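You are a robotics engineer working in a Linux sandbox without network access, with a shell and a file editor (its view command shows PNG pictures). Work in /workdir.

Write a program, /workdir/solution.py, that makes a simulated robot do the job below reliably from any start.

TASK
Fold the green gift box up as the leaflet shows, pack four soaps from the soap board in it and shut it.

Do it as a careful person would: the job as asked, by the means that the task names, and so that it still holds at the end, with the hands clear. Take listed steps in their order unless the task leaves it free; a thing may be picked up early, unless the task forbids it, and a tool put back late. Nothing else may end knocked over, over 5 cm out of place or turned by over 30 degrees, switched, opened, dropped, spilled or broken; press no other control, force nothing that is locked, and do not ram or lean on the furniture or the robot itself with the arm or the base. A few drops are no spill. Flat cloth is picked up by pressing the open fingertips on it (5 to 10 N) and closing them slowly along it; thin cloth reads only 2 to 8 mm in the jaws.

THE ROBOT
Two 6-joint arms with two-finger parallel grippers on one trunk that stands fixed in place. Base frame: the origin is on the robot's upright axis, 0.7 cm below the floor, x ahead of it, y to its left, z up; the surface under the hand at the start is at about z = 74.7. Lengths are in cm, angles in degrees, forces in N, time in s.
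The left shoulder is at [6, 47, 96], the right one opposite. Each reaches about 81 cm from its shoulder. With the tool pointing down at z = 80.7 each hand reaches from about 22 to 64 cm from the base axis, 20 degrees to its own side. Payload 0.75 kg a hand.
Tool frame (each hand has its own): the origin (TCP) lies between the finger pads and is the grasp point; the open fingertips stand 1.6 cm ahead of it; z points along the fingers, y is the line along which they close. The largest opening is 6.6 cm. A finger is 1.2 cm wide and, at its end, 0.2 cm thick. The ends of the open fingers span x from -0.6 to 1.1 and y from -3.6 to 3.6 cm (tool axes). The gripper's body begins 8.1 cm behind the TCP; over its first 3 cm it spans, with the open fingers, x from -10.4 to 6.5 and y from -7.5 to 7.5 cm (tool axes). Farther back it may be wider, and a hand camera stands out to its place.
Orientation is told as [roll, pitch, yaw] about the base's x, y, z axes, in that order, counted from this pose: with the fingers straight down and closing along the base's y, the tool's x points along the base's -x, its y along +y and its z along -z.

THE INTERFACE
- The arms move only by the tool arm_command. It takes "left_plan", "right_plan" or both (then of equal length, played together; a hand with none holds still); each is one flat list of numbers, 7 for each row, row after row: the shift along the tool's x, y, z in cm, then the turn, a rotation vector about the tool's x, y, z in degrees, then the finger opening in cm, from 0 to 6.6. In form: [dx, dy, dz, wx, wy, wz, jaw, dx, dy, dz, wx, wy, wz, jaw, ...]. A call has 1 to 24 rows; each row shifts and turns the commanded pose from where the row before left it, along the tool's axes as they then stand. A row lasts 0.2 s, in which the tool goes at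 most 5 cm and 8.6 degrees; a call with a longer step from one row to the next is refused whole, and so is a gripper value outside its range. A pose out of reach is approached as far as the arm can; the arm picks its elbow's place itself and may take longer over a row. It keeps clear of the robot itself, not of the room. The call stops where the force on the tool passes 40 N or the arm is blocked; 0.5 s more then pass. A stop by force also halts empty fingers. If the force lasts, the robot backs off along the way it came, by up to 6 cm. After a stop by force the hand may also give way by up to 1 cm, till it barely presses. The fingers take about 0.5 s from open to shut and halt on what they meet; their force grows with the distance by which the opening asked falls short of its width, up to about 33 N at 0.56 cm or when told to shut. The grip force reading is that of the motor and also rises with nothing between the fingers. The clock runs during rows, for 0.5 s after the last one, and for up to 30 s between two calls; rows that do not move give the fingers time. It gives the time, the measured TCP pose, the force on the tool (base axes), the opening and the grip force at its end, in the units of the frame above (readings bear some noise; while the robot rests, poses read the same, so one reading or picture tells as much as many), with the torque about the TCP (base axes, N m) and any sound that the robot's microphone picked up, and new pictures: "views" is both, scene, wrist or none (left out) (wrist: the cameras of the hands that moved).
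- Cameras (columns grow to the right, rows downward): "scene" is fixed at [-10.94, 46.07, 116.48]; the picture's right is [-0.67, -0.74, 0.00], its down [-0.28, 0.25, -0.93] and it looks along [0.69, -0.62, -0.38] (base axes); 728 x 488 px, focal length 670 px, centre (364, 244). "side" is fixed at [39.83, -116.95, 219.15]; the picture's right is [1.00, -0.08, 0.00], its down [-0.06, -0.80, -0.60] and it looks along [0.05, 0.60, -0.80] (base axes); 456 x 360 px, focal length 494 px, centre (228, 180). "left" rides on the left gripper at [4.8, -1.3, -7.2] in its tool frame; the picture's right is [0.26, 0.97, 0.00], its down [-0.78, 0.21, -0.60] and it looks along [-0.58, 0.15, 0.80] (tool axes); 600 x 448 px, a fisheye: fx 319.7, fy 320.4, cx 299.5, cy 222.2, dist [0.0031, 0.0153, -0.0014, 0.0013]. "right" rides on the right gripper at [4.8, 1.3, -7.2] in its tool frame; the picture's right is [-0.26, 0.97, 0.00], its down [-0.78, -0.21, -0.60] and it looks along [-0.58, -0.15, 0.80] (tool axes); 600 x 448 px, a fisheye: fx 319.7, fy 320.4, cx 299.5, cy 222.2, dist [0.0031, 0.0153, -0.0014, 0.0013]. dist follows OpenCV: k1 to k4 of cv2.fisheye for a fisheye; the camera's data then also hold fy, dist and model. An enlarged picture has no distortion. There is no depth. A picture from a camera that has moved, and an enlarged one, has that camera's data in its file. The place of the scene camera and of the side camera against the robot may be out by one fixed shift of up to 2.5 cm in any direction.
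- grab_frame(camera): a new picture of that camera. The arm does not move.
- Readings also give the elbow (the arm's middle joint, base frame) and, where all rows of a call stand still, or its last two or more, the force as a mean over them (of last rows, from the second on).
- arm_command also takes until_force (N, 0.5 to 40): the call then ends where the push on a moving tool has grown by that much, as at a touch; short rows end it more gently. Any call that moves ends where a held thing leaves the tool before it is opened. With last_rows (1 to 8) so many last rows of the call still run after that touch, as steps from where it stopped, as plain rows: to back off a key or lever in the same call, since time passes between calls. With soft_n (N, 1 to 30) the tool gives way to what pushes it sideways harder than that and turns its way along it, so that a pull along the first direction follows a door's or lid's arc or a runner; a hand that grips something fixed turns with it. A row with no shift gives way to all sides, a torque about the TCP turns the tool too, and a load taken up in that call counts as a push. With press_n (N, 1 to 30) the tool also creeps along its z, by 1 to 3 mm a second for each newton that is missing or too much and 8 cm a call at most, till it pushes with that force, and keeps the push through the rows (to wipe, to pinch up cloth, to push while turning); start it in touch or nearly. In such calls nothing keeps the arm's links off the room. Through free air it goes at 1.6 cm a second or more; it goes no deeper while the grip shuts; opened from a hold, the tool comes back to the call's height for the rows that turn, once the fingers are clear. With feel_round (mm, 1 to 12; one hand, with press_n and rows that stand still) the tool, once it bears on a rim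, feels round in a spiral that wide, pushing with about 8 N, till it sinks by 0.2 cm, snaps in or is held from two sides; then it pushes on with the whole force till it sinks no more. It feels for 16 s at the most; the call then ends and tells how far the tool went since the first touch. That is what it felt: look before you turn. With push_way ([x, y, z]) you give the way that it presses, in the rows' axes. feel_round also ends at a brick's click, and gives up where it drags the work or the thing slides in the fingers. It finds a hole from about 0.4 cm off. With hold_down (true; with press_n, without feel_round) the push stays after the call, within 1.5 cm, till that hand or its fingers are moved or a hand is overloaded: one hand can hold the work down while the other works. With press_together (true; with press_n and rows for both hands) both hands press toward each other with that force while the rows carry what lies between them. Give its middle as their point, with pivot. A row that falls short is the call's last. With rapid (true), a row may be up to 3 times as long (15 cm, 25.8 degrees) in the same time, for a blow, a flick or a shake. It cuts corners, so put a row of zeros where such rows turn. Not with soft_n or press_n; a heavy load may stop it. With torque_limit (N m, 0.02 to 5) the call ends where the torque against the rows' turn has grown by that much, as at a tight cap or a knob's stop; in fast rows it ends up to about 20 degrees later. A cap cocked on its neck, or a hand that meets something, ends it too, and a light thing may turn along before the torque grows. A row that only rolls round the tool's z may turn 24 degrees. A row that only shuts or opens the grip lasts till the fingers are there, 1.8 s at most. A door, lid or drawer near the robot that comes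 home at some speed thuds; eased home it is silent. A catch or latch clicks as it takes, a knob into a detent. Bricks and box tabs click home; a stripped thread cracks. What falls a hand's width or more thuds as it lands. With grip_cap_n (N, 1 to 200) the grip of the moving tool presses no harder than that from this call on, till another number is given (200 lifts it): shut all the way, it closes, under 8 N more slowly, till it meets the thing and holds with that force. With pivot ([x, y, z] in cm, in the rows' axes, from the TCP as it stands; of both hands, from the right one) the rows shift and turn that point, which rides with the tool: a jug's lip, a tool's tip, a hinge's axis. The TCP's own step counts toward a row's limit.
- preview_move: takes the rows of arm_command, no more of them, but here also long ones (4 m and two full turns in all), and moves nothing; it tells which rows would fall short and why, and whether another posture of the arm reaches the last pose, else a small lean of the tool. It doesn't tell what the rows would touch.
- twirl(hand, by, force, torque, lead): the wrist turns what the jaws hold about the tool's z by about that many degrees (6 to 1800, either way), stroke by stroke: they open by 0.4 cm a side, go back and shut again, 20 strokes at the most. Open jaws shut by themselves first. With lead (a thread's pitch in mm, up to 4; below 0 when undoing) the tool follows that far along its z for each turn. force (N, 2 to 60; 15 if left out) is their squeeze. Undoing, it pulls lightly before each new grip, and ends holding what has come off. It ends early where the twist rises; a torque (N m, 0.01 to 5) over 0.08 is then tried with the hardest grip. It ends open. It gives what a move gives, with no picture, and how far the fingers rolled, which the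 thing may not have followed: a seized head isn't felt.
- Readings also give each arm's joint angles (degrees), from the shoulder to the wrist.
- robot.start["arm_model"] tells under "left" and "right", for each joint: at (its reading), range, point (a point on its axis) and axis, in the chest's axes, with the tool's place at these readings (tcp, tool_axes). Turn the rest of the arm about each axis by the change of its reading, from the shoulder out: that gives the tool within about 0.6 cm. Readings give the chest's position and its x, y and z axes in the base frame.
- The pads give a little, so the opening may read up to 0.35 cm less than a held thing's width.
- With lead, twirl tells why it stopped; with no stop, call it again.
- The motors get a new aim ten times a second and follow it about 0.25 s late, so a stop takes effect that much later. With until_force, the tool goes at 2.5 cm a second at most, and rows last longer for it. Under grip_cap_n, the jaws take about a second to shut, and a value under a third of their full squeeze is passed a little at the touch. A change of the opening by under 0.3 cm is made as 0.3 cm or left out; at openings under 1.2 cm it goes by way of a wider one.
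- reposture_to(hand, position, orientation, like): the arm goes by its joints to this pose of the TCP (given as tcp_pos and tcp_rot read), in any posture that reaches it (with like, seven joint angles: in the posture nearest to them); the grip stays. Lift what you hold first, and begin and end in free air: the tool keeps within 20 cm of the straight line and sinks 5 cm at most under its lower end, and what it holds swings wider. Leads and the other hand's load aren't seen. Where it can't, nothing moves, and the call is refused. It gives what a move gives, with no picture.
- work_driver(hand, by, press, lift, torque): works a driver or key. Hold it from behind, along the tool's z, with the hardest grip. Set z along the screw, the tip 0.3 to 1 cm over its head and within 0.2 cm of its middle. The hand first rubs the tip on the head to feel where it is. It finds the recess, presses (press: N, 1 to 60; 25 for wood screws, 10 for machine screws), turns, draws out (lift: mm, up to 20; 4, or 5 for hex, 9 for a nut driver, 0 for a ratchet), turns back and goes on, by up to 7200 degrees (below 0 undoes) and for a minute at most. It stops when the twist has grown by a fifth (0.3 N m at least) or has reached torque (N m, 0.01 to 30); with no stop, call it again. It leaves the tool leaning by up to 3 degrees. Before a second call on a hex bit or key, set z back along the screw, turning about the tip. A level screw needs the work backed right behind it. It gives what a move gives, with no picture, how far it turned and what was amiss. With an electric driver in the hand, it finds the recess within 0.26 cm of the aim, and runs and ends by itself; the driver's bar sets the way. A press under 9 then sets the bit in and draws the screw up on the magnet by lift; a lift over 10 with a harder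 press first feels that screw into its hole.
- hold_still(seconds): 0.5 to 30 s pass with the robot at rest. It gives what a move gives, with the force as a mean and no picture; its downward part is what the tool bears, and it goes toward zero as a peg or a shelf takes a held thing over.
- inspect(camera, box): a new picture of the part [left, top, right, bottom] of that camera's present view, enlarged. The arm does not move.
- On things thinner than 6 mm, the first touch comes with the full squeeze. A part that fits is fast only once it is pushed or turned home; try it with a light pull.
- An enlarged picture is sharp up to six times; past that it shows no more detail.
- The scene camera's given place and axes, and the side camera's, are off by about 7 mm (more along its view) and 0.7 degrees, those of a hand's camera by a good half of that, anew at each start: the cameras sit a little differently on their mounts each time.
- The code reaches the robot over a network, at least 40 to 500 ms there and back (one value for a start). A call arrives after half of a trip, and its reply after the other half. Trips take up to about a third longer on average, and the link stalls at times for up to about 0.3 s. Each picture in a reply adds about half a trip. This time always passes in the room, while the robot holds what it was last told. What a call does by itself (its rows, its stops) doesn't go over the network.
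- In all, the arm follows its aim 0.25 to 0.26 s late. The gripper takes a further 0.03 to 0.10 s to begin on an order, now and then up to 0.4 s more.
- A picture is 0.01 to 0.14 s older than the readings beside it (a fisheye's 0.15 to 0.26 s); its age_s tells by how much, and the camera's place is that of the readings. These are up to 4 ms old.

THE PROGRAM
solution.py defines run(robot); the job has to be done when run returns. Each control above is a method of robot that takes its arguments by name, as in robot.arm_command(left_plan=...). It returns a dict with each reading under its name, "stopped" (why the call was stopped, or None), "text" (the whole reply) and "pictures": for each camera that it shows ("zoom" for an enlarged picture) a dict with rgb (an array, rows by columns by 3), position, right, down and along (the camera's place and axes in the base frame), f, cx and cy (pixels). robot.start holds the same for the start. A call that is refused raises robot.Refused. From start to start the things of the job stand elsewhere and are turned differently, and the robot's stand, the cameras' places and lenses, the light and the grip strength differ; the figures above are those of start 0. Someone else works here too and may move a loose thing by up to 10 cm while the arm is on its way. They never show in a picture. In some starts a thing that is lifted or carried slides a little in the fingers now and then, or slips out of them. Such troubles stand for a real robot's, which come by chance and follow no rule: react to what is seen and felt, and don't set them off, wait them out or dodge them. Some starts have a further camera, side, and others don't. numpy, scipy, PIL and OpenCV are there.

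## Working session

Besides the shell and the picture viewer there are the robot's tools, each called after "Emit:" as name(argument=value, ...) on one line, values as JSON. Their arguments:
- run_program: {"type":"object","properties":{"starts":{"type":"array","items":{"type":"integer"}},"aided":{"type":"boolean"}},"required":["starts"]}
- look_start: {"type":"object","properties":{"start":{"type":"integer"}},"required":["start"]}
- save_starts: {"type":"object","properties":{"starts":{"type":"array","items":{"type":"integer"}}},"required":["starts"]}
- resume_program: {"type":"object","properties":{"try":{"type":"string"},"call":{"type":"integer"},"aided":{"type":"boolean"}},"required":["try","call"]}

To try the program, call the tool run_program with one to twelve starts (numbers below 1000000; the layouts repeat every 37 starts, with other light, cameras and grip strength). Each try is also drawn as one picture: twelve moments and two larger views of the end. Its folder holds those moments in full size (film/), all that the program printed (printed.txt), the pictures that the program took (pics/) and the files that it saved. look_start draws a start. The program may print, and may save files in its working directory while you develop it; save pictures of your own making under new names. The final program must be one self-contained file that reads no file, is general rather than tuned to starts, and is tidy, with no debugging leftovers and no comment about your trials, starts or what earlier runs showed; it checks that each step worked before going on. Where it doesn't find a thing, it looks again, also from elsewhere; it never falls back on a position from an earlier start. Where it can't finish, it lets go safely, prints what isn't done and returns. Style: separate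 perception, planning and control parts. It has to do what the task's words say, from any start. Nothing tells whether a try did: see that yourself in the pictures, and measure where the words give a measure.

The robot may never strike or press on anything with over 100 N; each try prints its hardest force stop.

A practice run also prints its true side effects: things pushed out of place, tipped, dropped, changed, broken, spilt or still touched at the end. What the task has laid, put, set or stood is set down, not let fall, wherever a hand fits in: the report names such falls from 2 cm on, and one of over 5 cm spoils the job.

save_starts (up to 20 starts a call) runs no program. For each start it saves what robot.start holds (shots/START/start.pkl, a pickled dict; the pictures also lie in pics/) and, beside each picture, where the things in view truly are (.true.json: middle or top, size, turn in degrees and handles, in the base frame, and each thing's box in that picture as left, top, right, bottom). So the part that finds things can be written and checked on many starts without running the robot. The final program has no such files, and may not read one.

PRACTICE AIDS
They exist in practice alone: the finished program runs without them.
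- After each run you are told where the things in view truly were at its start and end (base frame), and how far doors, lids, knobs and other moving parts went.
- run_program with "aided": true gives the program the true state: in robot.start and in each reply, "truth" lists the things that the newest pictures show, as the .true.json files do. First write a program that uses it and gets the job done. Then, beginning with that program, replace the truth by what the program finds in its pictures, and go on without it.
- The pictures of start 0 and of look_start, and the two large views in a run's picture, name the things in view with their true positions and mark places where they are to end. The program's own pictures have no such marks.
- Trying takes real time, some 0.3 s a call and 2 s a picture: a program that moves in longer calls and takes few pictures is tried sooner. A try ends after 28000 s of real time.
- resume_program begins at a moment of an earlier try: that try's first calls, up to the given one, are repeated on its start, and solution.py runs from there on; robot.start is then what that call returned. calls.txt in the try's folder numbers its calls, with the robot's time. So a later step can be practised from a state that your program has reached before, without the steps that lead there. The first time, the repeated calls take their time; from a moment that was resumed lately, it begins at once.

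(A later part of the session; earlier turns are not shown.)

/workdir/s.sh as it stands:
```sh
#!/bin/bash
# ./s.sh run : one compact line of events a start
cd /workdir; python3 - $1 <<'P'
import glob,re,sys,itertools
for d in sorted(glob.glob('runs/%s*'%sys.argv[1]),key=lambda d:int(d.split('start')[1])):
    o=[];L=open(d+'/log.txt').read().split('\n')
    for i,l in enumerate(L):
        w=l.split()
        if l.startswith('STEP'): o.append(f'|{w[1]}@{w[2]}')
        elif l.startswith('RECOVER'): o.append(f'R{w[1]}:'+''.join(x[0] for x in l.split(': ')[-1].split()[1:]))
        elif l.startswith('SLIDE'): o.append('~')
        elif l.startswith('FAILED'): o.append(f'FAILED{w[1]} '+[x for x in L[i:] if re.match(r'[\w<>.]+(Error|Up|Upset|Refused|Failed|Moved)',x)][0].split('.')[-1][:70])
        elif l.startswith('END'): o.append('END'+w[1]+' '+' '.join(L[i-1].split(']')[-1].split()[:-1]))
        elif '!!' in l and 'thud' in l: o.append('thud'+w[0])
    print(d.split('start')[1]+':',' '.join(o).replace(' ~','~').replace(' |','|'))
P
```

```bash
cd /workdir && cat src/45_strokes.py src/48_plans.py
```

```text
# ======================================================================================
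# Planning: strokes (each gives the phases of one hand's motion, in the box's frame)
# ======================================================================================

CARRY = 7.5


def ahead(v, z, u=0.0):
    return np.array([u, v, z])


def pin(box, point, force, lean, heading, spin):
    """Hold the card down with the shut fingers."""
    R = leaning([cosd(heading), sind(heading), 0], lean) @ turn(EZ * (heading + spin)) @ DOWN
    on = touch(R, np.add(point, EZ * 0.25))
    return [Phase([raised(on, 9), raised(on, 1.5)], touching=False),
            Phase([on, touch(R, np.add(point, EZ * 0.25), force=-EZ * force)]),
            Phase([on, withdrawn(raised(on, 1), 10)])]


def lift(box, name, top, flip, lean, along=0.0):
    """Bend a panel up with one hand: one fingertip pins the card inside the crease, the other raises the edge.

    Card springs back, so it takes three strokes: two that pinch the edge and one that
    pushes the face, and this one goes on to the angle top and stays there for a while.
    A light push inward keeps the pinning fingertip from sliding.
    The hand turns upright before it leaves, which frees a fingertip that has dug in.
    """
    panel, angle = PANELS[name], box.folds[name]
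    width = ((panel.corners - panel.pivot[:2]) @ panel.outward[:2]).max()
    span = width * cosd(angle)
    roomy = max(WIDE - 0.8 - span, (WIDE - span) / 2)
    inset = min(roomy + 0.5 * (angle > 55), 0.45 if name == "inner" else width - 0.6)
    start, force = (-2.6, 20) if angle < 5 else (-1, 16 if angle < 25 else 12)
    level = turn(panel.outward * lean) @ upright(flip * panel.outward)
    grip_height = width * sind(angle - start) - inset * sind(start)

    def slope(tilt):
        return np.degrees(np.arcsin(min(1, (grip_height + inset * sind(tilt)) / width)))

    def gap(tilt):
        return min(WIDE, width * cosd(slope(tilt)) + inset * cosd(tilt))

    def way(tilt, jaw=WIDE, height=0.0, push=0.0, squeeze=0.0, inside=inset):
        point = panel.pivot + panel.axis * along - panel.outward * inside + EZ * (0.1 + height + 0.6 * abs(sind(lean)))
        return touch(turn(panel.axis * tilt) @ level, point, -flip, min(WIDE, jaw), -EZ * push, squeeze)

    end = max([8] + [tilt for tilt in range(45) if tilt + slope(tilt) <= top])
    if angle > 40:
        start = 1
    entry, tilts = min(inset, roomy - 0.5 * (angle > 25)), np.linspace(start, end, 8)
    phases = [Phase([way(start, height=8, inside=entry), way(start, height=max(1.2, grip_height - 1.5), inside=entry),
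                     way(start, height=0.9)], touching=False),
              Phase([way(start), way(start, push=force)])]
    if angle > 40:
        phases += [Phase([way(t, gap(t) + 0.2, push=force) for t in tilts], grip=8)]
    else:
        phases += [Phase([way(start, gap(start), push=force, squeeze=s) for s in (0, 0.7)], grip=9),
                   Phase([pushing(way(t, gap(t), push=force, squeeze=1), -0.2 * force * panel.outward) for t in tilts[1:]])]
    if top > 135 and slope(end) > 48:
        left = 180 - min(top, 132 + np.degrees(np.arcsin(0.7 * inset / width)))
        jaw = (inset * sind(left) - CARD / 2) / sind(end + left)
        phases += [Phase([way(end, jaw + more, push=8) for more in (0.8, 0, 0)], 0.3, 20, pause=7)]
    else:
        phases += [Phase([way(end, gap(end) + 0.4, push=5)], 0.2)]
    return phases + [Phase([way(end, phases[-1].ways[-1].jaw, push=1), way(end, push=1)], 0.25),
                     Phase([way(t, push=3) for t in np.linspace(end, 8, 5)], 1),
                     Phase([way(8, height=1), way(5, height=8)], touching=False)]


def swing_ear(box, name, flip, lean):
    """Take an ear by its faces from above, bend it far in, wait, and bring it back square."""
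    _, s, t = name
    start, side = box.folds[name], box.folds["side", s]

    def way(angle, jaw=0.0):
        def ear_pose(ahead_by):
            return box.folded({name: angle, ("side", s): max(side, min(88, side + ahead_by + (angle - start) / 3))}).poses[name]
        grasp = np.c_[np.cross(flip * EZ, -s * EX), flip * EZ, -s * EX]
        R = ear_pose(14)[:3, :3] @ turn(EZ * lean * s * t) @ grasp
        return touch(R, apply(ear_pose(0), [s * 12.6, t * 11.3, 0]), 0, jaw)

    loose = way(91, 2.5)
    return [Phase([withdrawn(way(start, 4), 8), way(start, 4)], touching=False),
            Phase([way(start)], grip=15),
            Phase([way(a) for a in np.linspace(start, 152, 20)], pause=7),
            Phase([way(a) for a in np.linspace(152, 91, 9)]),
            Phase([loose]),
            Phase([withdrawn(loose, 8)], touching=False)]


def roll_front(box, u, flip, ease):
    """Raise the front wall by its bent inner wall, then turn the inner wall over with the upper finger.

    A wall that has been rolled before and has sprung back is raised by the lower finger instead.
    """
    def way(v, z, jaw=0.0, force=(0, 0, 0), lean=42):
        return touch(leaning(EY, lean) @ upright(flip * EY), ahead(v, z, u), -flip, jaw, force)

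    def over(angle):
        v, z = np.interp(angle, [60, 90], [8.6, 8.25]) - 3.7 * sind(angle), 6.1 + 3.7 * cosd(angle)
        return way(v, z, (8.5 + 0.04 * z - v) / (cosd(42) + 0.04 * sind(42)), -EZ * min(7, (angle - 60) / 3))

    def arc(elevation, jaw):
        radius, along = np.interp(elevation, [8, 45, 108], [10.2, 7.7, 8.2]), ahead(-sind(elevation), cosd(elevation))
        return way(FRONT_Y + radius * cosd(elevation), radius * sind(elevation), jaw, 4 * along,
                   42 - ease * max(0, 1 - elevation / 50))

    edge = FRONT_Y + WALL + 6.3 * cosd(min(40, box.folds["inner"])) + 1
    approach = [way(edge + 1, 8, lean=42 - ease), way(edge, 1, lean=42 - ease)]
    rising = [arc(elevation, np.interp(elevation, [44, 85], [0, 6])) for elevation in np.linspace(8, 104, 12)] + [arc(108, 4.6)]
    if box.folds["top"] + box.folds["inner"] > 70:
        v, z = FRONT_Y - 3.4 + 5.2 * cosd(box.folds["front"]), 3.1 + 5.0 * sind(box.folds["front"])
        approach, rising = [way(v + 7, z + 6, 4.6), way(v + 4.5, z, 4.6)], [way(v, z, 4.6), rising[-1]]
    end = Way(*over(112)[:2])
    clear = moved(shift(0, 0.4, 3.5), end._replace(jaw=end.jaw + 0.6))
    return [Phase(approach, touching=False),
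            Phase(rising, 1),
            Phase([over(a) for a in (60, 70, 80, 90, 100, 112, 112)], 0.25),
            Phase([end, clear, withdrawn(clear, 5)], 1)]


def squeeze_front(box, u, flip, lean):
    """Straddle the half-turned inner wall and the front wall, and bring them together."""
    R = leaning(EX * u, lean) @ upright(flip * EY)

    def way(angle, force=None, more=0.0):
        radius = np.interp(angle, [130, 170], [3.8, 4.7])
        v = np.interp(angle, [120, 180], [8.3, 7.3]) - radius * sind(angle)
        outer = np.interp(angle, [120, 160], [8.8, 8.4])
        push = 5 + 14 * sind(angle) if force is None else force
        return touch(R, ahead(v, 6 + radius * cosd(angle), u), -flip, outer - v + more, -EZ * push)

    near, loose = way(110, 0, 1.2), way(180, 0)._replace(jaw=WIDE)
    return [Phase([raised(near, 7), raised(near, 1.5)], touching=False),
            Phase([near, way(115, 6, 0.3), way(125, 12), way(125, 12)], 0.4, 40),
            Phase([way(a) for a in (132, 140, 148, 156, 164, 172, 180, 180)], 0.3),
            Phase([way(180, 0), loose, loose, raised(loose, 9)])]


def press_ridge(box, u, flip, lean, force):
    """Press on the ridge of the front wall with the back of a finger."""
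    R = leaning(EY, lean) @ upright(flip * EY)
    tip = ahead(7.6, 6.2, u) - 1.3 * ahead(sind(lean + 27), cosd(lean + 27))
    on = touch(R, tip)
    return [Phase([withdrawn(raised(on, 4), 4), raised(on, 1.5)], touching=False),
            Phase([on, touch(R, tip, force=-EZ * force)]),
            Phase([on, moved(shift(0, 0.6, 1.4), on), moved(shift(0, 5.5, 3), on)])]


def raise_back(box, s, flip, lean):
    """Lift the lid by one of its wings, which starts the back wall's crease."""
    def way(angle, jaw=0.0, force=0.0):
        R = leaning(EY, 0.6 * angle - 15 - lean) @ leaning(-s * EX, 14) @ upright(flip * EX)
        point = apply(box.folded({"back": angle}).poses["lid"], [s * (WING_X - 0.4), -22.3, 2.4])
        return touch(R, point, 0, jaw, force * ahead(sind(angle - 20), cosd(angle - 20)))

    start, loose = box.folds["back"], way(32, 4.5)
    return [Phase([withdrawn(way(start, 5), 7), way(start, 5)], touching=False),
            Phase([way(start)], grip=7),
            Phase([way(a, force=4) for a in np.linspace(start, 56, 10)], 1.5, pause=3),
            Phase([way(a) for a in np.linspace(56, 32, 4)]),
            Phase([loose]),
            Phase([withdrawn(loose, 8)], touching=False)]


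def behind_lid(box, back, lid, radius, distance):
    return apply(box.folded({"back": back, "lid": lid}).poses["lid"], [0, -FRONT_Y - WALL - radius, -distance])


def push_lid(box, states, spin):
    """Push the lid from behind through these angles of back wall and lid; the last ones let it come back."""
    def way(back, lid, distance=0.35):
        R = leaning(-EY, np.interp(back + lid, [90, 170], [45, 20])) @ turn(EZ * spin) @ DOWN
        return touch(R, behind_lid(box, back, lid, 13, distance))

    now = box.folds["back"], box.folds["lid"]
    peak = int(np.argmax(np.sum(states, 1)))
    before = moved(shift(y=-6 if sum(now) < 30 else -4), way(*now, 2.35))
    after = moved(shift(y=-3), way(*states[-1], 2.35))
    return [Phase([raised(before, 9), before], touching=False),
            Phase([way(*now)] + [way(*state) for state in states[:peak + 1] if sum(state) > sum(now)], 1.2, pause=4),
            Phase([way(*state) for state in states[peak + 1:]] + [after], 1.5)]


def cup_lid(box, flip):
    """Hold the lid half shut with one finger while the other backs the back wall, then follow it down."""
    def way(back, lid, distance=0.2, force=8.0):
        tip = behind_lid(box, back, lid, 4.5, distance)
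        _, v, z = tip - ahead(-8.35, 4.2)
        lean = 45 if lid < 50 else min(45, atand(z, v))
        push = force * (back > 80) * ahead(sind(back + lid), cosd(back + lid))
        return touch(leaning(-EY, lean) @ upright(flip * EY), tip, flip, 5.4 if lid < 57 else v / cosd(lean), push)

    back, lid = min(box.folds["back"], 70), min(box.folds["lid"], 45)
    before, end = way(back, lid, 2.2), way(90, 86, force=0)
    return [Phase([moved(shift(0, -4, 4), before), before], touching=False),
            Phase([way(back, lid), way(70, lid + 4), way(89, lid + 6), way(89, 50), way(89, 58), way(89, 58)], 0.8),
            Phase([way(89, a) for a in (62, 67, 73, 78)], 0.5),
            Phase([way(89, 80), way(90, 86, force=5), way(90, 86, force=5)], 0.5),
            Phase([end, moved(shift(0, -3, 9), end)])]


def curl_flap(box, flip, lean):
    """Bend the flap of the half-shut lid by its edge; a push on its face would only bring the lid down."""
    R = leaning(EY, 25 + lean) @ upright(flip * EX)

    def way(lid, flap, distance=0.7, force=3.0):
        edge = apply(box.folded({"back": 89, "lid": lid, "flap": flap}).poses["flap"], [0, FLAP_Y - 4.5, 0])
        return touch(R, edge + ahead(distance - 2 * sind(lean + 5), -2), 0, 3, -EY * force)

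    now, end = (min(box.folds["lid"], 72), min(box.folds["flap"], 70)), (53, 114)
    before = way(*now, 3, 0)
    return [Phase([moved(shift(0, 1.5, 4), before), before], touching=False),
            Phase([way(*state) for state in np.linspace(now, end, 8)], 0.4, pause=3),
            Phase([way(*state, force=0) for state in np.linspace(end, (58, 60), 5)] + [way(58, 60, 4, 0)], 1)]


def tuck_flap(box, flip, lean):
    """Bend the flap of the half-shut lid in and lead it behind the inner wall."""
    R = leaning(EY, 45 + lean) @ upright(flip * EX)

    def way(v, z):
        return touch(R, ahead(v, z), 0, 3)

    def on_flap(lid, flap, distance=0.4, force=6.0):
        radius = np.interp(lid, [68, 76], [3.5, 2.8])
        pose_of_flap = box.folded({"back": 89, "lid": lid, "flap": flap}).poses["flap"]
        return touch(R, apply(pose_of_flap, [0, FLAP_Y - radius, -distance]), 0, 3, force * ahead(-1, -0.3))

    lid, flap = np.clip(box.folds["lid"], 56, 68), min(box.folds["flap"], 100)
    return [Phase([way(15, 14), on_flap(lid, flap, 4, 0), on_flap(lid, flap, 1.8, 0)], touching=False),
            Phase([on_flap(lid, flap, force=0)] + [on_flap(lid, a) for a in (*np.linspace(flap, 104, 6)[1:], 104)], 0.4),
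            Phase([on_flap(a, 104) for a in (68, 72, 76, 76)], 0.4),
            Phase([way(9, 7.2), way(14, 12)], 1)]


def grasp(soap, flip, lean, skew=0, cant=0):
    """Take a soap across its middle; skew and cant are for one that is hard to reach. Played backwards, this sets it down."""
    R = turn(EZ * skew) @ turn(EX * cant) @ turn(EY * lean) @ upright(flip * EY)
    height = 0.6 + 0.6 * abs(sind(lean)) + 0.8 * abs(sind(cant))
    held, wide = (touch(R, EZ * height, 0, jaw) for jaw in (0, WIDE if skew else soap.size[1] + 1.6))
    return [Phase([withdrawn(raised(wide, 2.5), 6), raised(wide, 2.5)], touching=False),
            Phase([wide], 1),
            Phase([held], grip=12),
            Phase([raised(held, CARRY)], 1.5)]


def set_down(box, slot, flip, lean):
    frame = box.frame @ shift(*slot, CARD / 2)
    return placed_phases(frame, grasp(Soap(frame, SOAP), flip, lean))


def dragging(hold, motions):
    """Waypoints that take a hold along these motions, pulling against the friction that its own push makes."""
    ways = [moved(motion, hold) for motion in motions]
    if not hold.wrench.any():
        return [raised(way, 0.25) for way in ways] + ways[-1:]
    pull = unit(ways[-1].pose[:3, 3] - hold.pose[:3, 3]) * -0.35 * hold.wrench[2]
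    return [pushing(way, pull) for way in ways + ways[-1:]] + ways[-1:] * 2


def drag_wall(box, name, along, flip, lean):
    """Take a standing wall by its faces."""
    panel, T = PANELS[name], box.poses[name]
    R = T[:3, :3] @ turn(EZ * lean) @ turn(panel.axis * -90) @ upright(flip * panel.outward)
    held = touch(R, apply(T, panel.pivot + panel.axis * along + panel.outward * 3.3))
    loose = held._replace(jaw=4)
    return [Phase([withdrawn(loose, 8), loose], touching=False),
            Phase([held], grip=12),
            Phase([loose]),
            Phase([withdrawn(loose, 8)], touching=False)]


# ======================================================================================
# Planning: the ways in which each step can be done
# ======================================================================================

RAISED = {"front": 83, "top": 10, "inner": 55}
ROLLED = {"front": 88, "top": 12, "inner": 102}
SPRUNG = {"front": 52, "top": 32, "inner": 72}
LOCKED = {"front": 90, "top": 90, "inner": 90, **{c: 89 for s in (1, -1) for c in (("side", s), ("ear", s, 1))}}
HALF_SHUT = {"back": 89, "lid": 61}
SHUT = dict.fromkeys(CREASES, 90)
SLOTS = [(u, v) for v in (-3.3, 2.5) for u in (4.1, -4.1)]


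def pinning(hand, box, points, force, later=(), leans=(15, 32, 50)):
    headings = [OUTWARD[hand] * heading for heading in (100, 70, 130, 40, 160)]
    return Part(hand, pin, box, later, point=[(*point, 0)[:3] for point in points], force=force, lean=list(leans),
                heading=headings, spin=[180, 90, 270, 0])


def drag_plans(box):
    """Ways to slide the box, each with the most that it can turn it."""
    walls = [name for name in (("side", 1), ("side", -1), "front") if box.folds[name] > 70]
    if walls:
        for hand in HANDS:
            yield Plan(Part(hand, drag_wall, box, name=walls, along=[0, -3, 3], flip=FLIPS, lean=[0, -20, 20, -40, 40]),
                       supported=False), 180
    yield Plan(pinning("right", box, [(0, -3), (4, 0), (-4, -4)], 8), supported=False), 3
    if box.folds["inner"] < 5:
        yield Plan(pinning("left", box, [(0, 17)], 8), pinning("right", box, [(0, -3), (0, -20)], 8), supported=False), 180


def bend_plans(box, name, top):
    along = [0, -3, 3] if name[0] == "side" else [0]
    return [Plan(Part(hand, lift, box, name=name, top=top, flip=FLIPS, lean=[0, -12, 12, -25, 25], along=along))
            for hand in HANDS]


def ear_plans(box, name):
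    later = [{name: 80}, {name: 150}]
    return [Plan(pinning(other_hand(hand), box, points, 12, later),
                 Part(hand, swing_ear, box, name=name, flip=FLIPS, lean=[0, -15, 15, -30, 30]))
            for hand, points in (("right", [(-5 * name[1], 17), (-5 * name[1], 11)]), ("left", [(-4 * name[1], -20)]))]


def front_plans(box):
    rolled, locked = box.folded(ROLLED), box.folded(LOCKED)
    return [Plan(pinning("right", box, [(-4 * s, -4)], 22, leans=(5, 15, 28)),
                 Part("left", roll_front, box, None, u=-6.5 * s, flip=FLIPS, ease=[0, 15, 30]),
                 Part("right", squeeze_front, rolled, u=6.5 * s, flip=FLIPS, lean=[0, 12, 24]),
                 Part("left", press_ridge, locked, u=-6 * s, flip=FLIPS, lean=[50, 58], force=22))
            for s in (1, -1)]


def raise_plans(box):
    return [Plan(pinning("left", box, [(-4, 0), (4, 0)], 20, [{"back": 56}], (10, 20, 30)),
                 Part("right", raise_back, box, s=[1, -1], flip=FLIPS, lean=[0, -12, 12, 24]))]


def back_plans(box):
    states = ((25, 2), (40, 4), (55, 6), (70, 8), (89, 10), (70, 6), (48, 2))
    return [Plan(pinning("left", box, [(-4, 0), (4, 0)], 20, [{"back": 89, "lid": 10}], (20, 30, 40)),
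                 Part("right", push_lid, box, None, states=states, spin=[0, 90, 180, 270]))]


def packing_plans(box):
    """The right hand has to reach every slot, and both hands a spot before the box at which soaps can change hands."""
    slots = [Part("right", set_down, box, None, slot=slot, flip=FLIPS, lean=[0, -12, 12]) for slot in SLOTS]
    return [Plan(*slots, *[Part(hand, set_down, box, slot=(u, 17), flip=FLIPS, lean=[0, -12, 12]) for hand in HANDS],
                 together=False) for u in (-8, 0, 8)]


def sort_soaps(soaps, box, served):
    """The slots that are still to be filled, and the soaps for them, the nearest first.

    Only a soap in a slot that has been served counts as packed.
    """
    def fills(soap, slot):
        corners = apply(inverse(box.frame), soap.corners())
        inside = (np.abs(corners[:, :2] - [0, -0.6]) < [8.7, 7.4]).all()
        return inside and (np.abs(corners[:, :2] - slot) < SOAP[:2] / 2 + [2, 1.2]).all()

    loose = [soap for soap in soaps if not any(fills(soap, slot) for slot in served)]
    return ([slot for slot in SLOTS if slot not in served or not any(fills(soap, slot) for soap in soaps)],
            sorted(loose, key=lambda soap: separation(soap.frame, box.frame)[0]))


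def lid_pressing(box):
    return pinning("left", box.folded(SHUT), [(0, 5.5, WALL)], 2, leans=(30, 45))


def lid_plans(box):
    states = (60, 4), (75, 8), (89, 12), (89, 28), (89, 44), (89, 58), (89, 40), (70, 30), (50, 25)
    later = [{"back": 89, "lid": lid} for lid in (30, 45, 62)]
    return [Plan(Part("left", press_ridge, box, later, u=[0, -4, 4], flip=FLIPS, lean=[50, 58], force=16),
                 Part("right", push_lid, box, None, states=states, spin=[0, 90, 180, 270]),
                 Part("right", cup_lid, box.folded({"back": 45, "lid": 24}), None, flip=FLIPS),
                 Part("left", curl_flap, box.folded(HALF_SHUT), None, flip=FLIPS, lean=[0, 8, 15]),
                 Part("left", tuck_flap, box.folded(HALF_SHUT), None, flip=FLIPS, lean=[0, 10, -10]),
                 lid_pressing(box))]


def closing_plans(box):
    return [Plan(lid_pressing(box))]
```

```bash
cd /workdir && cat src/50_arm.py src/60_driver.py; cat dev/t_job.py dev/relook.py
```

```text
# ======================================================================================
# Control: the arms
# ======================================================================================

MOST_ROWS = 24


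class Arm:
    """Turns true tool poses into rows, allowing for encoder offsets, sag and friction.

    A joint trails its command by a fixed play against its last motion. A Kalman filter
    learns that play, the sag and the error of the assumed commanded pose from free moves.
    """

    PLAY = np.array([0.2, 1.15, 0.3, 0.13, 0.32, 0.25])
    SAG = np.array([0.0, 0.55, 0.3, 0.0, 0.0, 0.0])
    STIFFNESS = np.array([2.5, 7.0, 4.5, 1.2, 2.0, 0.6])
    NOISE = np.array([0.07, 0.17, 0.17, 0.12, 0.17, 0.2])

    def __init__(self, start, hand):
        self.hand = hand
        self.kin = Kinematics(start, hand)
        self.offset = np.zeros(6)
        self.read(start)
        self.aim = self.joints.copy()
        self.jaw = float(np.clip(self.gap, 0, WIDE))
        self.heading, self.wrench = np.zeros(6), np.zeros(6)
        self.commanded = self.kin.forward(self.joints - self.SAG)
        self.anchor = self.commanded[:3, 3].copy()
        self.trail = deque(maxlen=MOST_ROWS)
        self.state = np.r_[np.zeros(6), self.PLAY, self.SAG]
        self.spread = np.diag(np.r_[[0.2] * 6, self.PLAY * 0.25, 0.05, 0.3, 0.2, 0.1, 0.1, 0.1] ** 2)

    def read(self, reply):
        name = self.hand + "_"
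        R = Rotation.from_euler("xyz", reply[name + "tcp_rot"], degrees=True).as_matrix() @ DOWN
        self.reading = pose(R, reply[name + "tcp_pos"])
        q = np.array(reply[name + "joint angles"])[Kinematics.JOINTS] * self.kin.sign
        J = self.kin.jacobian(q)[:3]
        miss = self.reading[:3, 3] - self.kin.forward(q)[:3, 3]
        self.joints = q + J.T @ np.linalg.solve(J @ J.T + 0.01 * np.eye(3), miss)
        self.gap = reply[name + "finger_gap"]
        self.force = np.array(reply[name + "wrist_force"])

    @property
    def pose(self):
        """Where the tool truly is."""
        return self.kin.forward(self.joints + self.offset)

    @property
    def way(self):
        """The waypoint that the tool was last sent to."""
        return Way(self.kin.forward(self.aim + self.offset), self.jaw, self.wrench)

    def height_above_way(self):
        return self.pose[2, 3] - self.way.pose[2, 3]

    def _lag_model(self, q):
        arm = self.kin.forward(q)[:3, 3] - self.anchor
        carry = np.eye(6)
        carry[:3, 3:] = np.radians(np.cross(np.eye(3), arm)).T
        J = self.kin.jacobian(q)
        to_joints = np.linalg.solve(J.T @ J + 1e-3 * np.eye(6), J.T)
        return np.c_[to_joints @ carry, -np.diag(self.heading), np.eye(6)]

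    def row(self, way):
        """The row that truly brings the tool to a waypoint, pushing with its wrench (N, N cm)."""
        q, wrench = self.kin.solve(way.pose) - self.offset, way.wrench
        J = self.kin.jacobian(q)
        strain = (np.degrees(wrench[:3] @ J[:3]) + wrench[3:] @ J[3:]) / 100 / self.STIFFNESS
        self.heading = np.clip(self.heading + (q - self.aim) / 0.12, -1, 1)
        self.heading = np.clip(self.heading + 2 * strain / (0.25 + 0.25 * self.PLAY), -1, 1)
        self.aim, self.jaw, self.wrench = q, float(np.clip(way.jaw, 0, WIDE)), wrench
        step = inverse(self.commanded) @ self.kin.forward(q + strain - self._lag_model(q) @ self.state)
        move, spin = step[:3, 3], turn_vector(step[:3, :3])
        move = move * min(1, 4.95 / (length(move) + 1e-9))
        spin = spin * min(1, 8.55 / (length(spin) + 1e-9))
        self.commanded = self.commanded @ pose(turn(spin), move)
        self.trail.append((self.commanded, self.aim, self.heading, self.jaw, self.wrench))
        return [float(x) for x in (*move, *spin, self.jaw)]

    def learn(self):
        """Update the lag model after a move that ended in free air."""
        H = self._lag_model(self.aim)
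        noise = self.NOISE + self.PLAY * (1 - np.abs(self.heading))
        self.spread += np.diag(np.r_[[0] * 12, self.NOISE * 0.15] ** 2)
        expected = H @ self.spread @ H.T + np.diag(noise ** 2)
        gain, most = self.spread @ H.T @ np.linalg.inv(expected), 3.5 * np.sqrt(np.diag(expected))
        self.state += gain @ np.clip(self.joints - self.aim, -most, most)
        self.spread -= gain @ H @ self.spread

    def fall_short(self, dropped):
        """Note that a row fell a little short and that so many after it were dropped."""
        self.commanded, self.aim, self.heading, self.jaw, self.wrench = self.trail[-1 - dropped]
        self.spread[:6, :6] += np.eye(6)

    def resynchronise(self):
        """After a stop the commanded pose is known only roughly: start from the readings."""
        self.aim = self.joints.copy()
        self.heading, self.wrench = np.zeros(6), np.zeros(6)
        self.state[:6] = 0
        self.commanded = self.kin.forward(self.joints - self.state[12:])
        self.anchor = self.commanded[:3, 3].copy()
        self.spread[:6, :] = self.spread[:, :6] = 0
        self.spread[:6, :6] = 4 * np.eye(6)


class Upset(Exception):
    """A motion or a look did not go as planned."""


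class Driver:
    """Sends waypoints to the robot and keeps its readings."""

    def __init__(self, robot):
        self.robot = robot
        self.arms = {hand: Arm(robot.start, hand) for hand in HANDS}
        self.cameras = {name: Camera(picture, self.arms.get(name)) for name, picture in robot.start["pictures"].items()}
        self.clicks, self.carrying = 0, False

    def _note(self, reply):
        for arm in self.arms.values():
            arm.read(reply)
        self.clicks += sum(line.count("click") for line in reply["text"].splitlines() if line.startswith("heard"))
        return reply

    def view(self, name):
        view = View(self.cameras[name], self.robot.grab_frame(camera=name)["pictures"][name])
        view.blot(PLATFORM, 2.5)
        for hand, arm in self.arms.items():
            if hand == name:
                for corners in finger_corners(arm.gap):
                    view.blot_finger(apply(arm.pose, corners))
            else:
                view.blot(arm.kin.skeleton(arm.joints), 6)
                view.blot(hand_skin(Way(arm.pose, arm.gap)), 0.8)
        return view

    def wait(self, seconds):
        self._note(self.robot.hold_still(seconds=seconds))

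    def _send(self, rows, grip):
        """Send rows to one hand or both, and tell how many of them were played.

        A stop slackens both arms. Card that gives way in the fingers causes one, too; then the work goes on.
        """
        order = {hand + "_plan": [x for row in rows[hand] for x in row] for hand in rows}
        holds = {hand: [arm.way] * 2 for hand, arm in self.arms.items() if arm.wrench.any()}
        reply = self._note(self.robot.arm_command(**order, **({"grip_cap_n": grip} if grip else {})))
        text, count = reply["text"], max(map(len, rows.values()))
        last = re.search(r"stopped in row (\d+)|row (\d+): the arm would meet", text)
        played = min(count, int(last[1] or last[2])) if last else count
        for hand, arm in self.arms.items():
            if reply["stopped"]:
                arm.resynchronise()
            elif "out of reach" in text and hand in rows:
                arm.fall_short(count - played)
        shortfall = max(map(float, re.findall(r"short by ([\d.]+) cm", text)), default=0)
        if shortfall > 1.5 or reply["stopped"] and "left the tool" not in text:
            raise Upset("the arm was stopped")
        if reply["stopped"] and self.carrying:
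            self.carrying = False
            raise Upset("the soap has slipped out")
        holds = {hand: ways for hand, ways in holds.items() if hand not in rows or played == count}
        if reply["stopped"] and holds:
            self.follow(holds)
        return played

    def set_jaw(self, hand, jaw, grip=None):
        """Move the fingers alone, and wait until they are there."""
        self.arms[hand].jaw = float(jaw)
        self._send({hand: [[0, 0, 0, 0, 0, 0, float(jaw)]]}, grip)

    def pinch(self, hand):
        """Squeeze hard and ease off by degrees, so that the layers between the fingers can slide while they are still shut."""
        for grip in (200, 14, 8, 4):
            self.set_jaw(hand, 0, grip)
            self.wait(2)
        self.set_jaw(hand, 1.5, 200)

    def follow(self, paths, step=2.5, grip=None):
        """Take one hand or both through equally many waypoints."""
        samples, last = [], [self.arms[hand].way for hand in paths]
        for ways in zip(*paths.values()):
            changes = [(*separation(a.pose, b.pose), length(a.wrench[:3] - b.wrench[:3])) for a, b in zip(last, ways)]
            count = int(np.divide(changes, [step, 8, 5]).max()) + 1
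            samples += [[between(a, b, k / count) for a, b in zip(last, ways)] for k in range(1, count + 1)]
            last = ways
        while samples:
            rows = {hand: [self.arms[hand].row(ways[k]) for ways in samples[:MOST_ROWS]] for k, hand in enumerate(paths)}
            samples = samples[max(1, self._send(rows, grip)):]

    def move(self, hand, ways, step=2.5, grip=None, touching=True):
        self.follow({hand: ways if touching else ways + ways[-1:] * 2}, step, grip)
        if not touching:
            self.arms[hand].learn()

    def play(self, hand, phases):
        for phase in phases:
            if len(phase.ways) == 1 and max(separation(self.arms[hand].way.pose, phase.ways[0].pose)) < 0.01:
                self.set_jaw(hand, phase.ways[0].jaw, phase.grip)
            else:
                self.move(hand, phase.ways, phase.step, phase.grip, phase.touching)
            if phase.pause:
                self.wait(phase.pause)

    def bear_down(self, hand, force):
        """Adjust a hand's push until it reads about this force, unless it sinks in or nears the force stop."""
        arm = self.arms[hand]
        for _ in range(4):
            way, missing = arm.way, min(force - arm.force[2], (36 - length(arm.force)) / 2)
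            if -3 < missing < 1.5 or not 0 < -way.wrench[2] < 55 or arm.height_above_way() < -1.3:
                break
            more = min(missing + 2 * np.sign(missing), (36 - length(arm.force)) / 2)
            self.move(hand, [pushing(way, -EZ * more)] * 2)

    def accompany(self, hand, phase, goal):
        """Play a phase while the other hand goes evenly to a waypoint."""
        start, count = self.arms[other_hand(hand)].way, len(phase.ways)
        self.follow({hand: phase.ways, other_hand(hand): [between(start, goal, (k + 1) / count) for k in range(count)]}, phase.step)

    def back_off(self, hand):
        """Stop pushing, loosen the fingers and leave along the tool's axis."""
        arm, self.carrying = self.arms[hand], False
        for _ in range(3):
            loose = Way(shift(z=0.5 + 2 * abs(arm.pose[2, 1])) @ arm.pose, WIDE if arm.gap > 0.1 else 1.5)
            with suppress(Upset):
                self.move(hand, [Way(arm.pose, min(WIDE, arm.gap)), loose, loose], 0.2)
                self.move(hand, [withdrawn(raised(loose, 2), 7)], 1.5, touching=False)
                return


import os
_seen = {}; TQ = []
def changes():
    o = {short(c): round(a) for c, a in SPY.folds.items()}
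    if SPY.frame is not None: o['B'] = str(xyy(SPY.frame).round(1)[[0, 1, 3]]); o['tilt'] = SPY.tilt
    new = ' '.join(f'{k}={v}' for k, v in o.items() if _seen.get(k, 0) != v); _seen.update(o); return new
def hook(cls, name):
    def deco(f):
        old = getattr(cls, name); setattr(cls, name, lambda s, *a, **k: f(old, s, *a, **k))
    return deco
@hook(Driver, '_send')
def _(old, s, rows, grip):
    try: return old(s, rows, grip)
    finally:
        for h in rows:
            a = s.arms[h]; TQ.append((h, a.kin.solve(a.commanded) + a._lag_model(a.aim)[:, :6] @ a.state[:6], a.joints, a.kin.jacobian(a.joints), a.force, np.array(SPY.r[h + '_moment']), a.wrench))
            a = s.arms[h]; B = JOB.cell.box.frame if JOB.cell.box else np.eye(4)
            log(' ', SPY.n, h[0], 'at', apply(inverse(B), apply(a.pose, [.25, 0, TIP])).round(1), 'e', ((a.pose[:3, 3] - a.way.pose[:3, 3]) @ B[:3, :3]).round(1), 'F', (a.force @ B[:3, :3]).round().astype(int), 'gap', a.gap, '/%.1f' % a.jaw, SPY.r[h + '_finger_force'], changes())
@hook(Driver, 'view')
def _(old, s, name):
    v = old(s, name); VIEWS.append(v); return v
@hook(Cell, 'look')
def _(old, s, *hands, more=()):
    VIEWS[:] = more; before = s.box, dict(s.unsure); t = time.process_time()
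    try: return old(s, *hands, more=more)
    except Upset: log('LOOK FAILED'); raise
    finally:
        if KEEP: dump((VIEWS, before, s.box, SPY.frame, dict(SPY.folds)), 'look%04d.pkl' % SPY.n)
        err = '' if SPY.frame is None or not hasattr(JOB, 'W') else (xyy(s.box.frame) - xyy(JOB.W @ SPY.frame))[[0, 1, 3]].round(1)
        log('LOOK', SPY.n, xyy(s.box.frame)[[0, 1, 3]].round(1), err, *[f'{short(c)}={a:.0f}' + (f'({SPY.folds[c]:.0f})' if c in SPY.folds else '') for c, a in s.box.folds.items() if c in before[1] or abs(a - SPY.folds.get(c, a)) > 6 and c not in LOCKED], '%.0fs' % (time.process_time() - t))
@hook(Cell, 'begin')
def _(old, s, move, *a, **k):
    log('BEGIN', SPY.n, move.hand, move.stroke.__name__, {k: v for k, v in move.choice.items() if k != 'states'}); return old(s, move, *a, **k)
@hook(Cell, 'recover')
def _(old, s):
    log('RECOVER', SPY.n, traceback.format_exc().splitlines()[-1]); return old(s)
@hook(Cell, 'slide')
def _(old, s, path):
    log('SLIDE', xyy(path[0]).round(1), xyy(path[-1]).round(1)); return old(s, path)
def soap_error(s):
    t = [apply(JOB.W, x['centre']) for x in SPY.soaps] if hasattr(JOB, 'W') else []
    p = apply(s.frame, EZ * s.size[2] / 2)
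    return min((p - x for x in t), key=length).round(1) if t else ''
_find = find_soaps
def find_soaps(views, room, box):
    t = time.process_time(); r = _find(views, room, box)
    if hasattr(JOB, 'W'): dump((views, box, JOB.cell.room, [dict(centre=apply(JOB.W, x['centre']), yaw=x['yaw']) for x in SPY.soaps]), 'sv%04d.pkl' % SPY.n)
    log('SOAPS', SPY.n, *[f'{xyy(inverse(box.frame) @ x.frame).round(1)}{soap_error(x)}' for x in r], '%.0fs' % (time.process_time() - t)); return r
@hook(Cell, 'see_soap')
def _(old, s, hand, soap):
    VIEWS[:] = []; r = None
    try: r = old(s, hand, soap); return r
    finally:
        dump((VIEWS, s.box, [r or soap], SPY.soaps), 'soaps%04d.pkl' % SPY.n)
        log('SOAP', SPY.n, hand, r and xyy(inverse(soap.frame) @ r.frame).round(1), r and soap_error(r))
@hook(Job, 'carry')
def _(old, s, soap, c, b):
    log('CARRY', SPY.n, c.hand, xyy(soap.frame).round(), xyy(c.place).round(), c.choice); return old(s, soap, c, b)
def snapshot():
    c = JOB.cell; keep = c.room, c.planner, c.__dict__.pop('views', None); c.room = c.planner = None
    dump((JOB, STEP, HOME), 'st%04d.pkl' % SPY.n); c.room, c.planner, _ = keep
@hook(Cell, 'prepare')
def _(old, s, plans):
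    snapshot(); log('PREPARE', SPY.n); return old(s, plans)
def run(robot):
    global SPY, JOB, STEP, HOME, VIEWS
    SPY = Spy(robot); VIEWS = []; t0 = time.time()
    if RESUME:
        d = '/workdir/runs/' + RESUME[0]; JOB, STEP, HOME = undump(d + '/st%04d.pkl' % RESUME[1]); HOME = HOME or d; SPY.n = RESUME[1]
        c = JOB.cell; c.room = undump(HOME + '/cell.pkl')[0].room; c.planner = Planner(c.room, {h: a.kin for h, a in c.arms.items()})
        J = Job(SPY)
        for o, n in [(JOB, J), (c, J.cell), (c.driver, J.driver)] + [(c.arms[h], J.cell.arms[h]) for h in HANDS]: o.__dict__.update({**n.__dict__, **o.__dict__})
    else: JOB, STEP, HOME = Job(SPY), 0, None
    try:
        while STEP < min(LAST, len(JOB.steps())):
            what, f, *args = JOB.steps()[STEP]; log('STEP', STEP, SPY.n, what, args, 'real %.0f' % (time.time() - t0)); STEP and snapshot()
            f(*args)
            if STEP == 0:
                if SPY.frame is not None: JOB.W = JOB.cell.box.frame @ inverse(SPY.frame)
                dump((JOB.cell, SPY.frame, SPY.start.get('truth')), 'cell.pkl')
            STEP += 1
        snapshot(); log('END', SPY.n, 'real %.0f' % (time.time() - t0))
    except Exception: log('FAILED', SPY.n, traceback.format_exc()[-600:])
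    pickle.dump(TQ, open('tq.pkl', 'wb')); JOB.cell.let_go()
exec(open('/workdir/dev/load.py').read())
# python3 dev/relook.py GLOB [every] : track_box again on the stored looks that were off, and on every so many others
every=int(sys.argv[2]) if len(sys.argv)>2 else 10**6
for d in sorted(glob.glob('/workdir/runs/'+sys.argv[1])):
    c,F0,_=undump(d+'/cell.pkl');W=c.box.frame@inverse(F0);o=[];k=T=0
    for i,l in enumerate(x for x in open(d+'/log.txt') if re.match(r'LOOK \d.*\] \[',x)):
        n=int(l.split()[1]);e=np.array(re.search(r'\] \[(.*?)\]',l)[1].split(),float)
        if length(e[:2])<.6 and abs(e[2])<1.5 and i%every: continue
        V,(b,un),box,F,folds=undump(d+'/look%04d.pkl'%n); t=time.time()
        for v in V: v.camera.correct(v.camera.usual)
        r=track_box(V,b,un,tuple(LOCKED) if b.folds['front']==90==b.folds['top'] and 'front' not in un else ());T+=time.time()-t;k+=1
        err=lambda x:(9,0) if x is None else (round(float(length((xyy(x.frame)-xyy(W@F))[:2])),1),max([0]+[round(abs(x.folds[c]-folds.get(c,x.folds[c]))) for c in un]))
        if max(err(r)[0],err(box)[0])>=.6 or err(r)[1]>err(box)[1]+4: o.append(f'{n}:{err(box)}>{err(r)}'.replace(' ',''))
    print(d[-2:],k,'%.0fs'%T,*o,flush=True)
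```

```bash
cd /workdir && cat dev/look.py dev/load.py dev/wrap.py; ./s.sh 090; grep -h "^LOOK" runs/090_start38/log.txt | head -30
```

```text
exec(open('/workdir/dev/load.py').read())
# python3 dev/look.py RUN N [N..] [-o] [-w400]
d=glob.glob('/workdir/runs/%s*'%sys.argv[1])[0];ims=[];w=500
for n in sys.argv[2:]:
    if n[:2]=='-w': w=int(n[2:])
    if n[0]=='-': continue
    V,before,box,F,folds=undump(d+'/look%04d.pkl'%int(n))
    ims+=[draw(v,box) if '-o' in sys.argv else np.ascontiguousarray(v.rgb.astype('u1')[...,::-1]) for v in V]
sheet(ims,min(3,len(ims)),w)
import glob,pickle,json,sys,time
for f in sorted(glob.glob('/workdir/src/*.py')): exec(compile(open(f).read(),f,'exec'))
exec(open("/workdir/dev/wrap.py").read())
np.set_printoptions(precision=2,suppress=True,linewidth=200)
def draw(view,box,col=(255,0,255),S=1):
    im=np.ascontiguousarray(cv2.resize(view.rgb.astype('u1'),None,fx=S,fy=S)[...,::-1])
    for n,T in box.poses.items():
        P=apply(T,np.c_[RIMS[n][0],np.zeros(len(RIMS[n][0]))]+[0,0,np.sign((view.pose[:3,3]-T[:3,3])@T[:3,2])*.15])
        for q in view.project(P[~box.hides(P,view.pose[:3,3])]):
            if abs(q).max()<2000: cv2.circle(im,tuple(np.round((q+.5)*S-.5).astype(int).tolist()),1,col,-1)
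    return im
def sheet(ims,cols,w=500,out='/workdir/pics/m.png'):
    ims=[cv2.resize(i,(w,w*3//4),interpolation=cv2.INTER_AREA) for i in ims]
    while len(ims)%cols: ims.append(0*ims[0])
    cv2.imwrite(out,np.vstack([np.hstack(ims[i:i+cols]) for i in range(0,len(ims),cols)]))
# ---------------------------------------------------------------- dev wrapper
import pickle, builtins, types, time, traceback, io
np.set_printoptions(precision=2, suppress=True, linewidth=200)
_log = None
def log(*a):
    global _log
    _log = _log or open('log.txt', 'w')
    builtins.print(*a, file=_log, flush=True)
class _P(pickle.Pickler):
    def persistent_id(s, o):
        if isinstance(o, Spy): return 'robot'
        if isinstance(o, (type, types.FunctionType)) and globals().get(o.__name__) is o: return o.__name__
class _U(pickle.Unpickler):
    def persistent_load(s, k): return globals().get('SPY') if k == 'robot' else globals()[k]
def dump(o, f):
    with open(f, 'wb') as h: _P(h).dump(o)
def undump(f): return _U(open(f, 'rb')).load()
View.__getstate__ = lambda s: {**s.__dict__, 'rgb': cv2.imencode('.jpg', np.clip(s.rgb + .5, 0, 255).astype('u1'), [1, 98, cv2.IMWRITE_JPEG_SAMPLING_FACTOR, cv2.IMWRITE_JPEG_SAMPLING_FACTOR_444])[1]}
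View.__setstate__ = lambda s, d: s.__dict__.update(d, rgb=(d['rgb'] if d['rgb'].ndim == 3 else cv2.imdecode(d['rgb'], 1)).astype(np.float32))
NAMES = {('side', -1): 'right side', ('side', 1): 'left side', ('wing', -1): 'right lid wing', ('wing', 1): 'left lid wing', 'flap': 'lid flap', 'inner': 'inner wall', 'top': 'wall top', 'front': 'front wall', 'back': 'back wall', 'lid': 'lid'}
for s_ in (-1, 1):
    for t_ in (-1, 1): NAMES['ear', s_, t_] = ('left' if s_ > 0 else 'right') + (' front' if t_ > 0 else ' back') + ' ear'
def short(c): return c[:2] if isinstance(c, str) else c[0][0] + ''.join('+' if x > 0 else '-' for x in c[1:])
def true_frame(truth):
    th = {t['name'][15:]: t for t in truth if t['name'].startswith('green')}
    M = {'back wall': (0, -8.16), 'right side': (-9.65, 0), 'left side': (9.65, 0), 'front wall': (0, 8.15)}
    if '' not in th or not any(k in th for k in M): return None
    A = np.array([M[k] for k in M if k in th] + [(0, 0)]); Bq = np.array([th[k]['pivot'][:2] for k in M if k in th] + [th['']['centre'][:2]])
    a = A - A.mean(0); b = Bq - Bq.mean(0); an = atand((a[:, 0] * b[:, 1] - a[:, 1] * b[:, 0]).sum(), (a * b).sum())
    return flat_pose(*(Bq.mean(0) - turn(EZ * an)[:2, :2] @ A.mean(0)), an, (np.mean(th['']['foot_top_z']) + th['']['centre'][2]) / 2)
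def xyy(T): return np.r_[T[:3, 3], yaw_of(T)]
class Spy:
    def __init__(s, robot):
        s.robot, s.start, s.Refused, s.n, s.folds, s.frame, s.tilt, s.soaps = robot, robot.start, robot.Refused, 0, {}, None, 0, []
        s.note(robot.start)
        if 'arm_model' not in s.start: s.start = {**pickle.load(open('/workdir/shots/0/start.pkl', 'rb')), **s.start}
    def note(s, r):
        s.r = r
        if r.get('truth'):
            d = {t['name'][15:]: t['now'] for t in r['truth'] if 'now' in t}
            s.folds.update({k: d[v] for k, v in NAMES.items() if v in d})
            f = true_frame(r['truth']); s.frame = s.frame if f is None else f
            s.tilt = ([t['tilt'] for t in r['truth'] if t['name'] == 'green gift box'] + [s.tilt])[0]
            s.soaps = [t for t in r['truth'] if t['name'] == 'soap'] or s.soaps
    def __getattr__(s, name):
        def call(**kw):
            r = getattr(s.robot, name)(**kw); s.n += 1; s.note(r)
            odd = [l for l in r['text'].split('\n') if l and not l.startswith(('left_', 'right_', 'chest', 'clock', 'truth', 'stops so far', 'taken')) and 'joints allow' not in l and 'picture' not in l]
            if odd: log(s.n, '  !!', [l[:160] for l in odd])
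            return r
        return call
37: |0@0|1@73~|2@160~~|3@265~|4@351|5@376|6@401|7@427|8@474~|9@557|10@603~|11@662~~|12@747~|13@804 R863:binae R947:shso R1015:sinhaisb R1087:shso R1158:shso
38: |0@0|1@77|2@183|3@274~~|4@317~|5@354|6@379|7@403~|8@446~ R488:aws~ R556:aws~ R623:aws~ R692:aws~ R756:aws~~
41: |0@0|1@76~|2@163~|3@239~|4@279~|5@317|6@343|7@369~|8@428|9@517|10@563~|11@640~|12@700~|13@758~ R885:sinhaisb|14@1048
42: |0@0|1@75|2@150|3@225~|4@265~|5@304|6@330|7@357~|8@401~|9@483|10@528|11@591~|12@653~|13@710~|14@945 END1013 ba=88(88) li=95(92) fl=71(88)
43: |0@0|1@74|2@150|3@273|4@298~|5@360|6@383|7@408|8@454~|9@528|10@573|11@635|12@695~|13@751~ R847:shso R961:shso|14@1087
44: |0@0|1@75~~|2@176~~|3@297~|4@381|5@406|6@430|7@455|8@502~|9@591|10@636|11@698~~|12@784~|13@840~ R969:sinhaisb
46: |0@0|1@74|2@149~|3@238~|4@300~|5@337|6@362~~|7@413~|8@472~|9@653|10@700|11@762~|12@820~|13@876~ R1021:sinhaisb
49: |0@0|1@75|2@151~ R219:aws|3@275~|4@315|5@339|6@366|7@392|8@439|9@512|10@572|11@619~|12@697~|13@753~|14@980 END1048 ba=88(88) li=87(94) fl=73(86) w-=90(97)
54: |0@0|1@76|2@154~|3@244~|4@282~|5@320|6@345|7@368|8@414 R556:aws R618:aws R669:binae
57: |0@0|1@76~~|2@174~~|3@277~|4@340|5@366~|6@406|7@430|8@476|9@547|10@592~~~|11@697~|12@756~|13@811~|14@1033~
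63: |0@0|1@75|2@165~~ R259:aws|3@297~|4@335~|5@373|6@398~~|7@449~|8@508~|9@605|10@651~|11@725~|12@785~|13@844~|14@1036 END1105 ba=87(88) li=89(93) fl=70(87)
64: |0@0|1@74|2@164~|3@254~|4@319|5@344|6@370~|7@409|8@441~|9@525|10@587|11@663~|12@738~|13@795 R892:sinhaisb R959:sinwisb
LOOK 81 [ 46.5 -15.9 -20.9] [-0.   0.   0.5] 0s
LOOK 92 [ 46.7 -16.1 -21.6] [-0.   0.   0.2] s+=7(7) 1s
LOOK 96 [ 46.7 -16.1 -21.6] [-0.  -0.   0.2] 0s
LOOK 107 [ 46.5 -16.3 -21.4] [ 0.5 -0.2  0.6] s+=20(22) 1s
LOOK 111 [ 46.4 -16.3 -21.4] [ 0.4 -0.2  0.6] 0s
LOOK 122 [ 46.2 -16.4 -22. ] [ 0.8 -0.4  0.1] s+=16(32) 1s
LOOK 126 [ 46.2 -16.4 -22.1] [ 0.8 -0.4  0.1] 0s
LOOK 137 [ 46.1 -16.3 -21.4] [ 0.6 -0.3  0.3] s+=14(17) 1s
LOOK 141 [ 45.9 -16.3 -21.2] [ 0.4 -0.2  0.5] 0s
LOOK 152 [ 45.5 -16.5 -21.5] [ 0.7 -0.3  0.2] s+=19(27) 1s
LOOK 156 [ 45.4 -16.4 -21.3] [ 0.5 -0.2  0.5] 0s
LOOK 167 [ 44.7 -16.3 -20.9] [ 0.3 -0.1  1.1] s+=41(37) 1s
LOOK 171 [ 44.8 -16.4 -21.4] [ 0.4 -0.1  0.6] 0s
LOOK 183 [ 44.6 -16.2 -21.8] [ 0.9 -0.4 -0. ] s+=84(73) 1s
LOOK 187 [ 44.7 -16.2 -21.8] [ 0.9 -0.3 -0. ] 0s
LOOK 198 [ 44.7 -16.2 -21.3] [-0.1  0.   0.2] s-=1(0) 1s
LOOK 202 [ 44.7 -16.2 -21.3] [-0.1  0.   0.3] 0s
LOOK 213 [ 44.9 -16.2 -20.6] [-0.1  0.   0.1] s-=20(21) 1s
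LOOK 217 [ 44.9 -16.1 -20.6] [-0.1  0.   0.2] 0s
LOOK 228 [ 45.5 -16.3 -20.6] [-0.   0.   0.1] s-=32(32) 1s
LOOK 232 [ 45.6 -16.3 -20.7] [-0.   0.   0.1] 0s
LOOK 243 [ 45.8 -16.3 -20.7] [-0.   0.   0.1] s-=44(46) 1s
LOOK 248 [ 45.8 -16.3 -20.6] [-0.1 -0.   0.1] 0s
LOOK 259 [ 47.  -16.5 -20.7] [-0.   0.   0.2] s-=73(72) e--=-0(-0) e-+=12(-0) 4s
LOOK 263 [ 47.  -16.5 -20.8] [-0.1  0.   0.2] 0s
LOOK 274 [ 49.  -17.4 -20.7] [-1.8  0.9  4.6] s-=96(76) e--=7(-1) e-+=1(-1) 5s
LOOK 279 [ 50.6 -18.2 -25.2] [-0.2  0.1  0.1] e--=6(-1) 1s
LOOK 284 [ 50.7 -18.2 -25.2] [-0.1  0.1  0.1] e--=6(-1) 0s
LOOK 293 [ 38.9 -20.1 -24.9] [ 0.  -0.   0.2] e--=6(-1) 0s
LOOK 298 [ 38.9 -20.1 -24.9] [0.  0.  0.2] e--=6(-1) 0s
```

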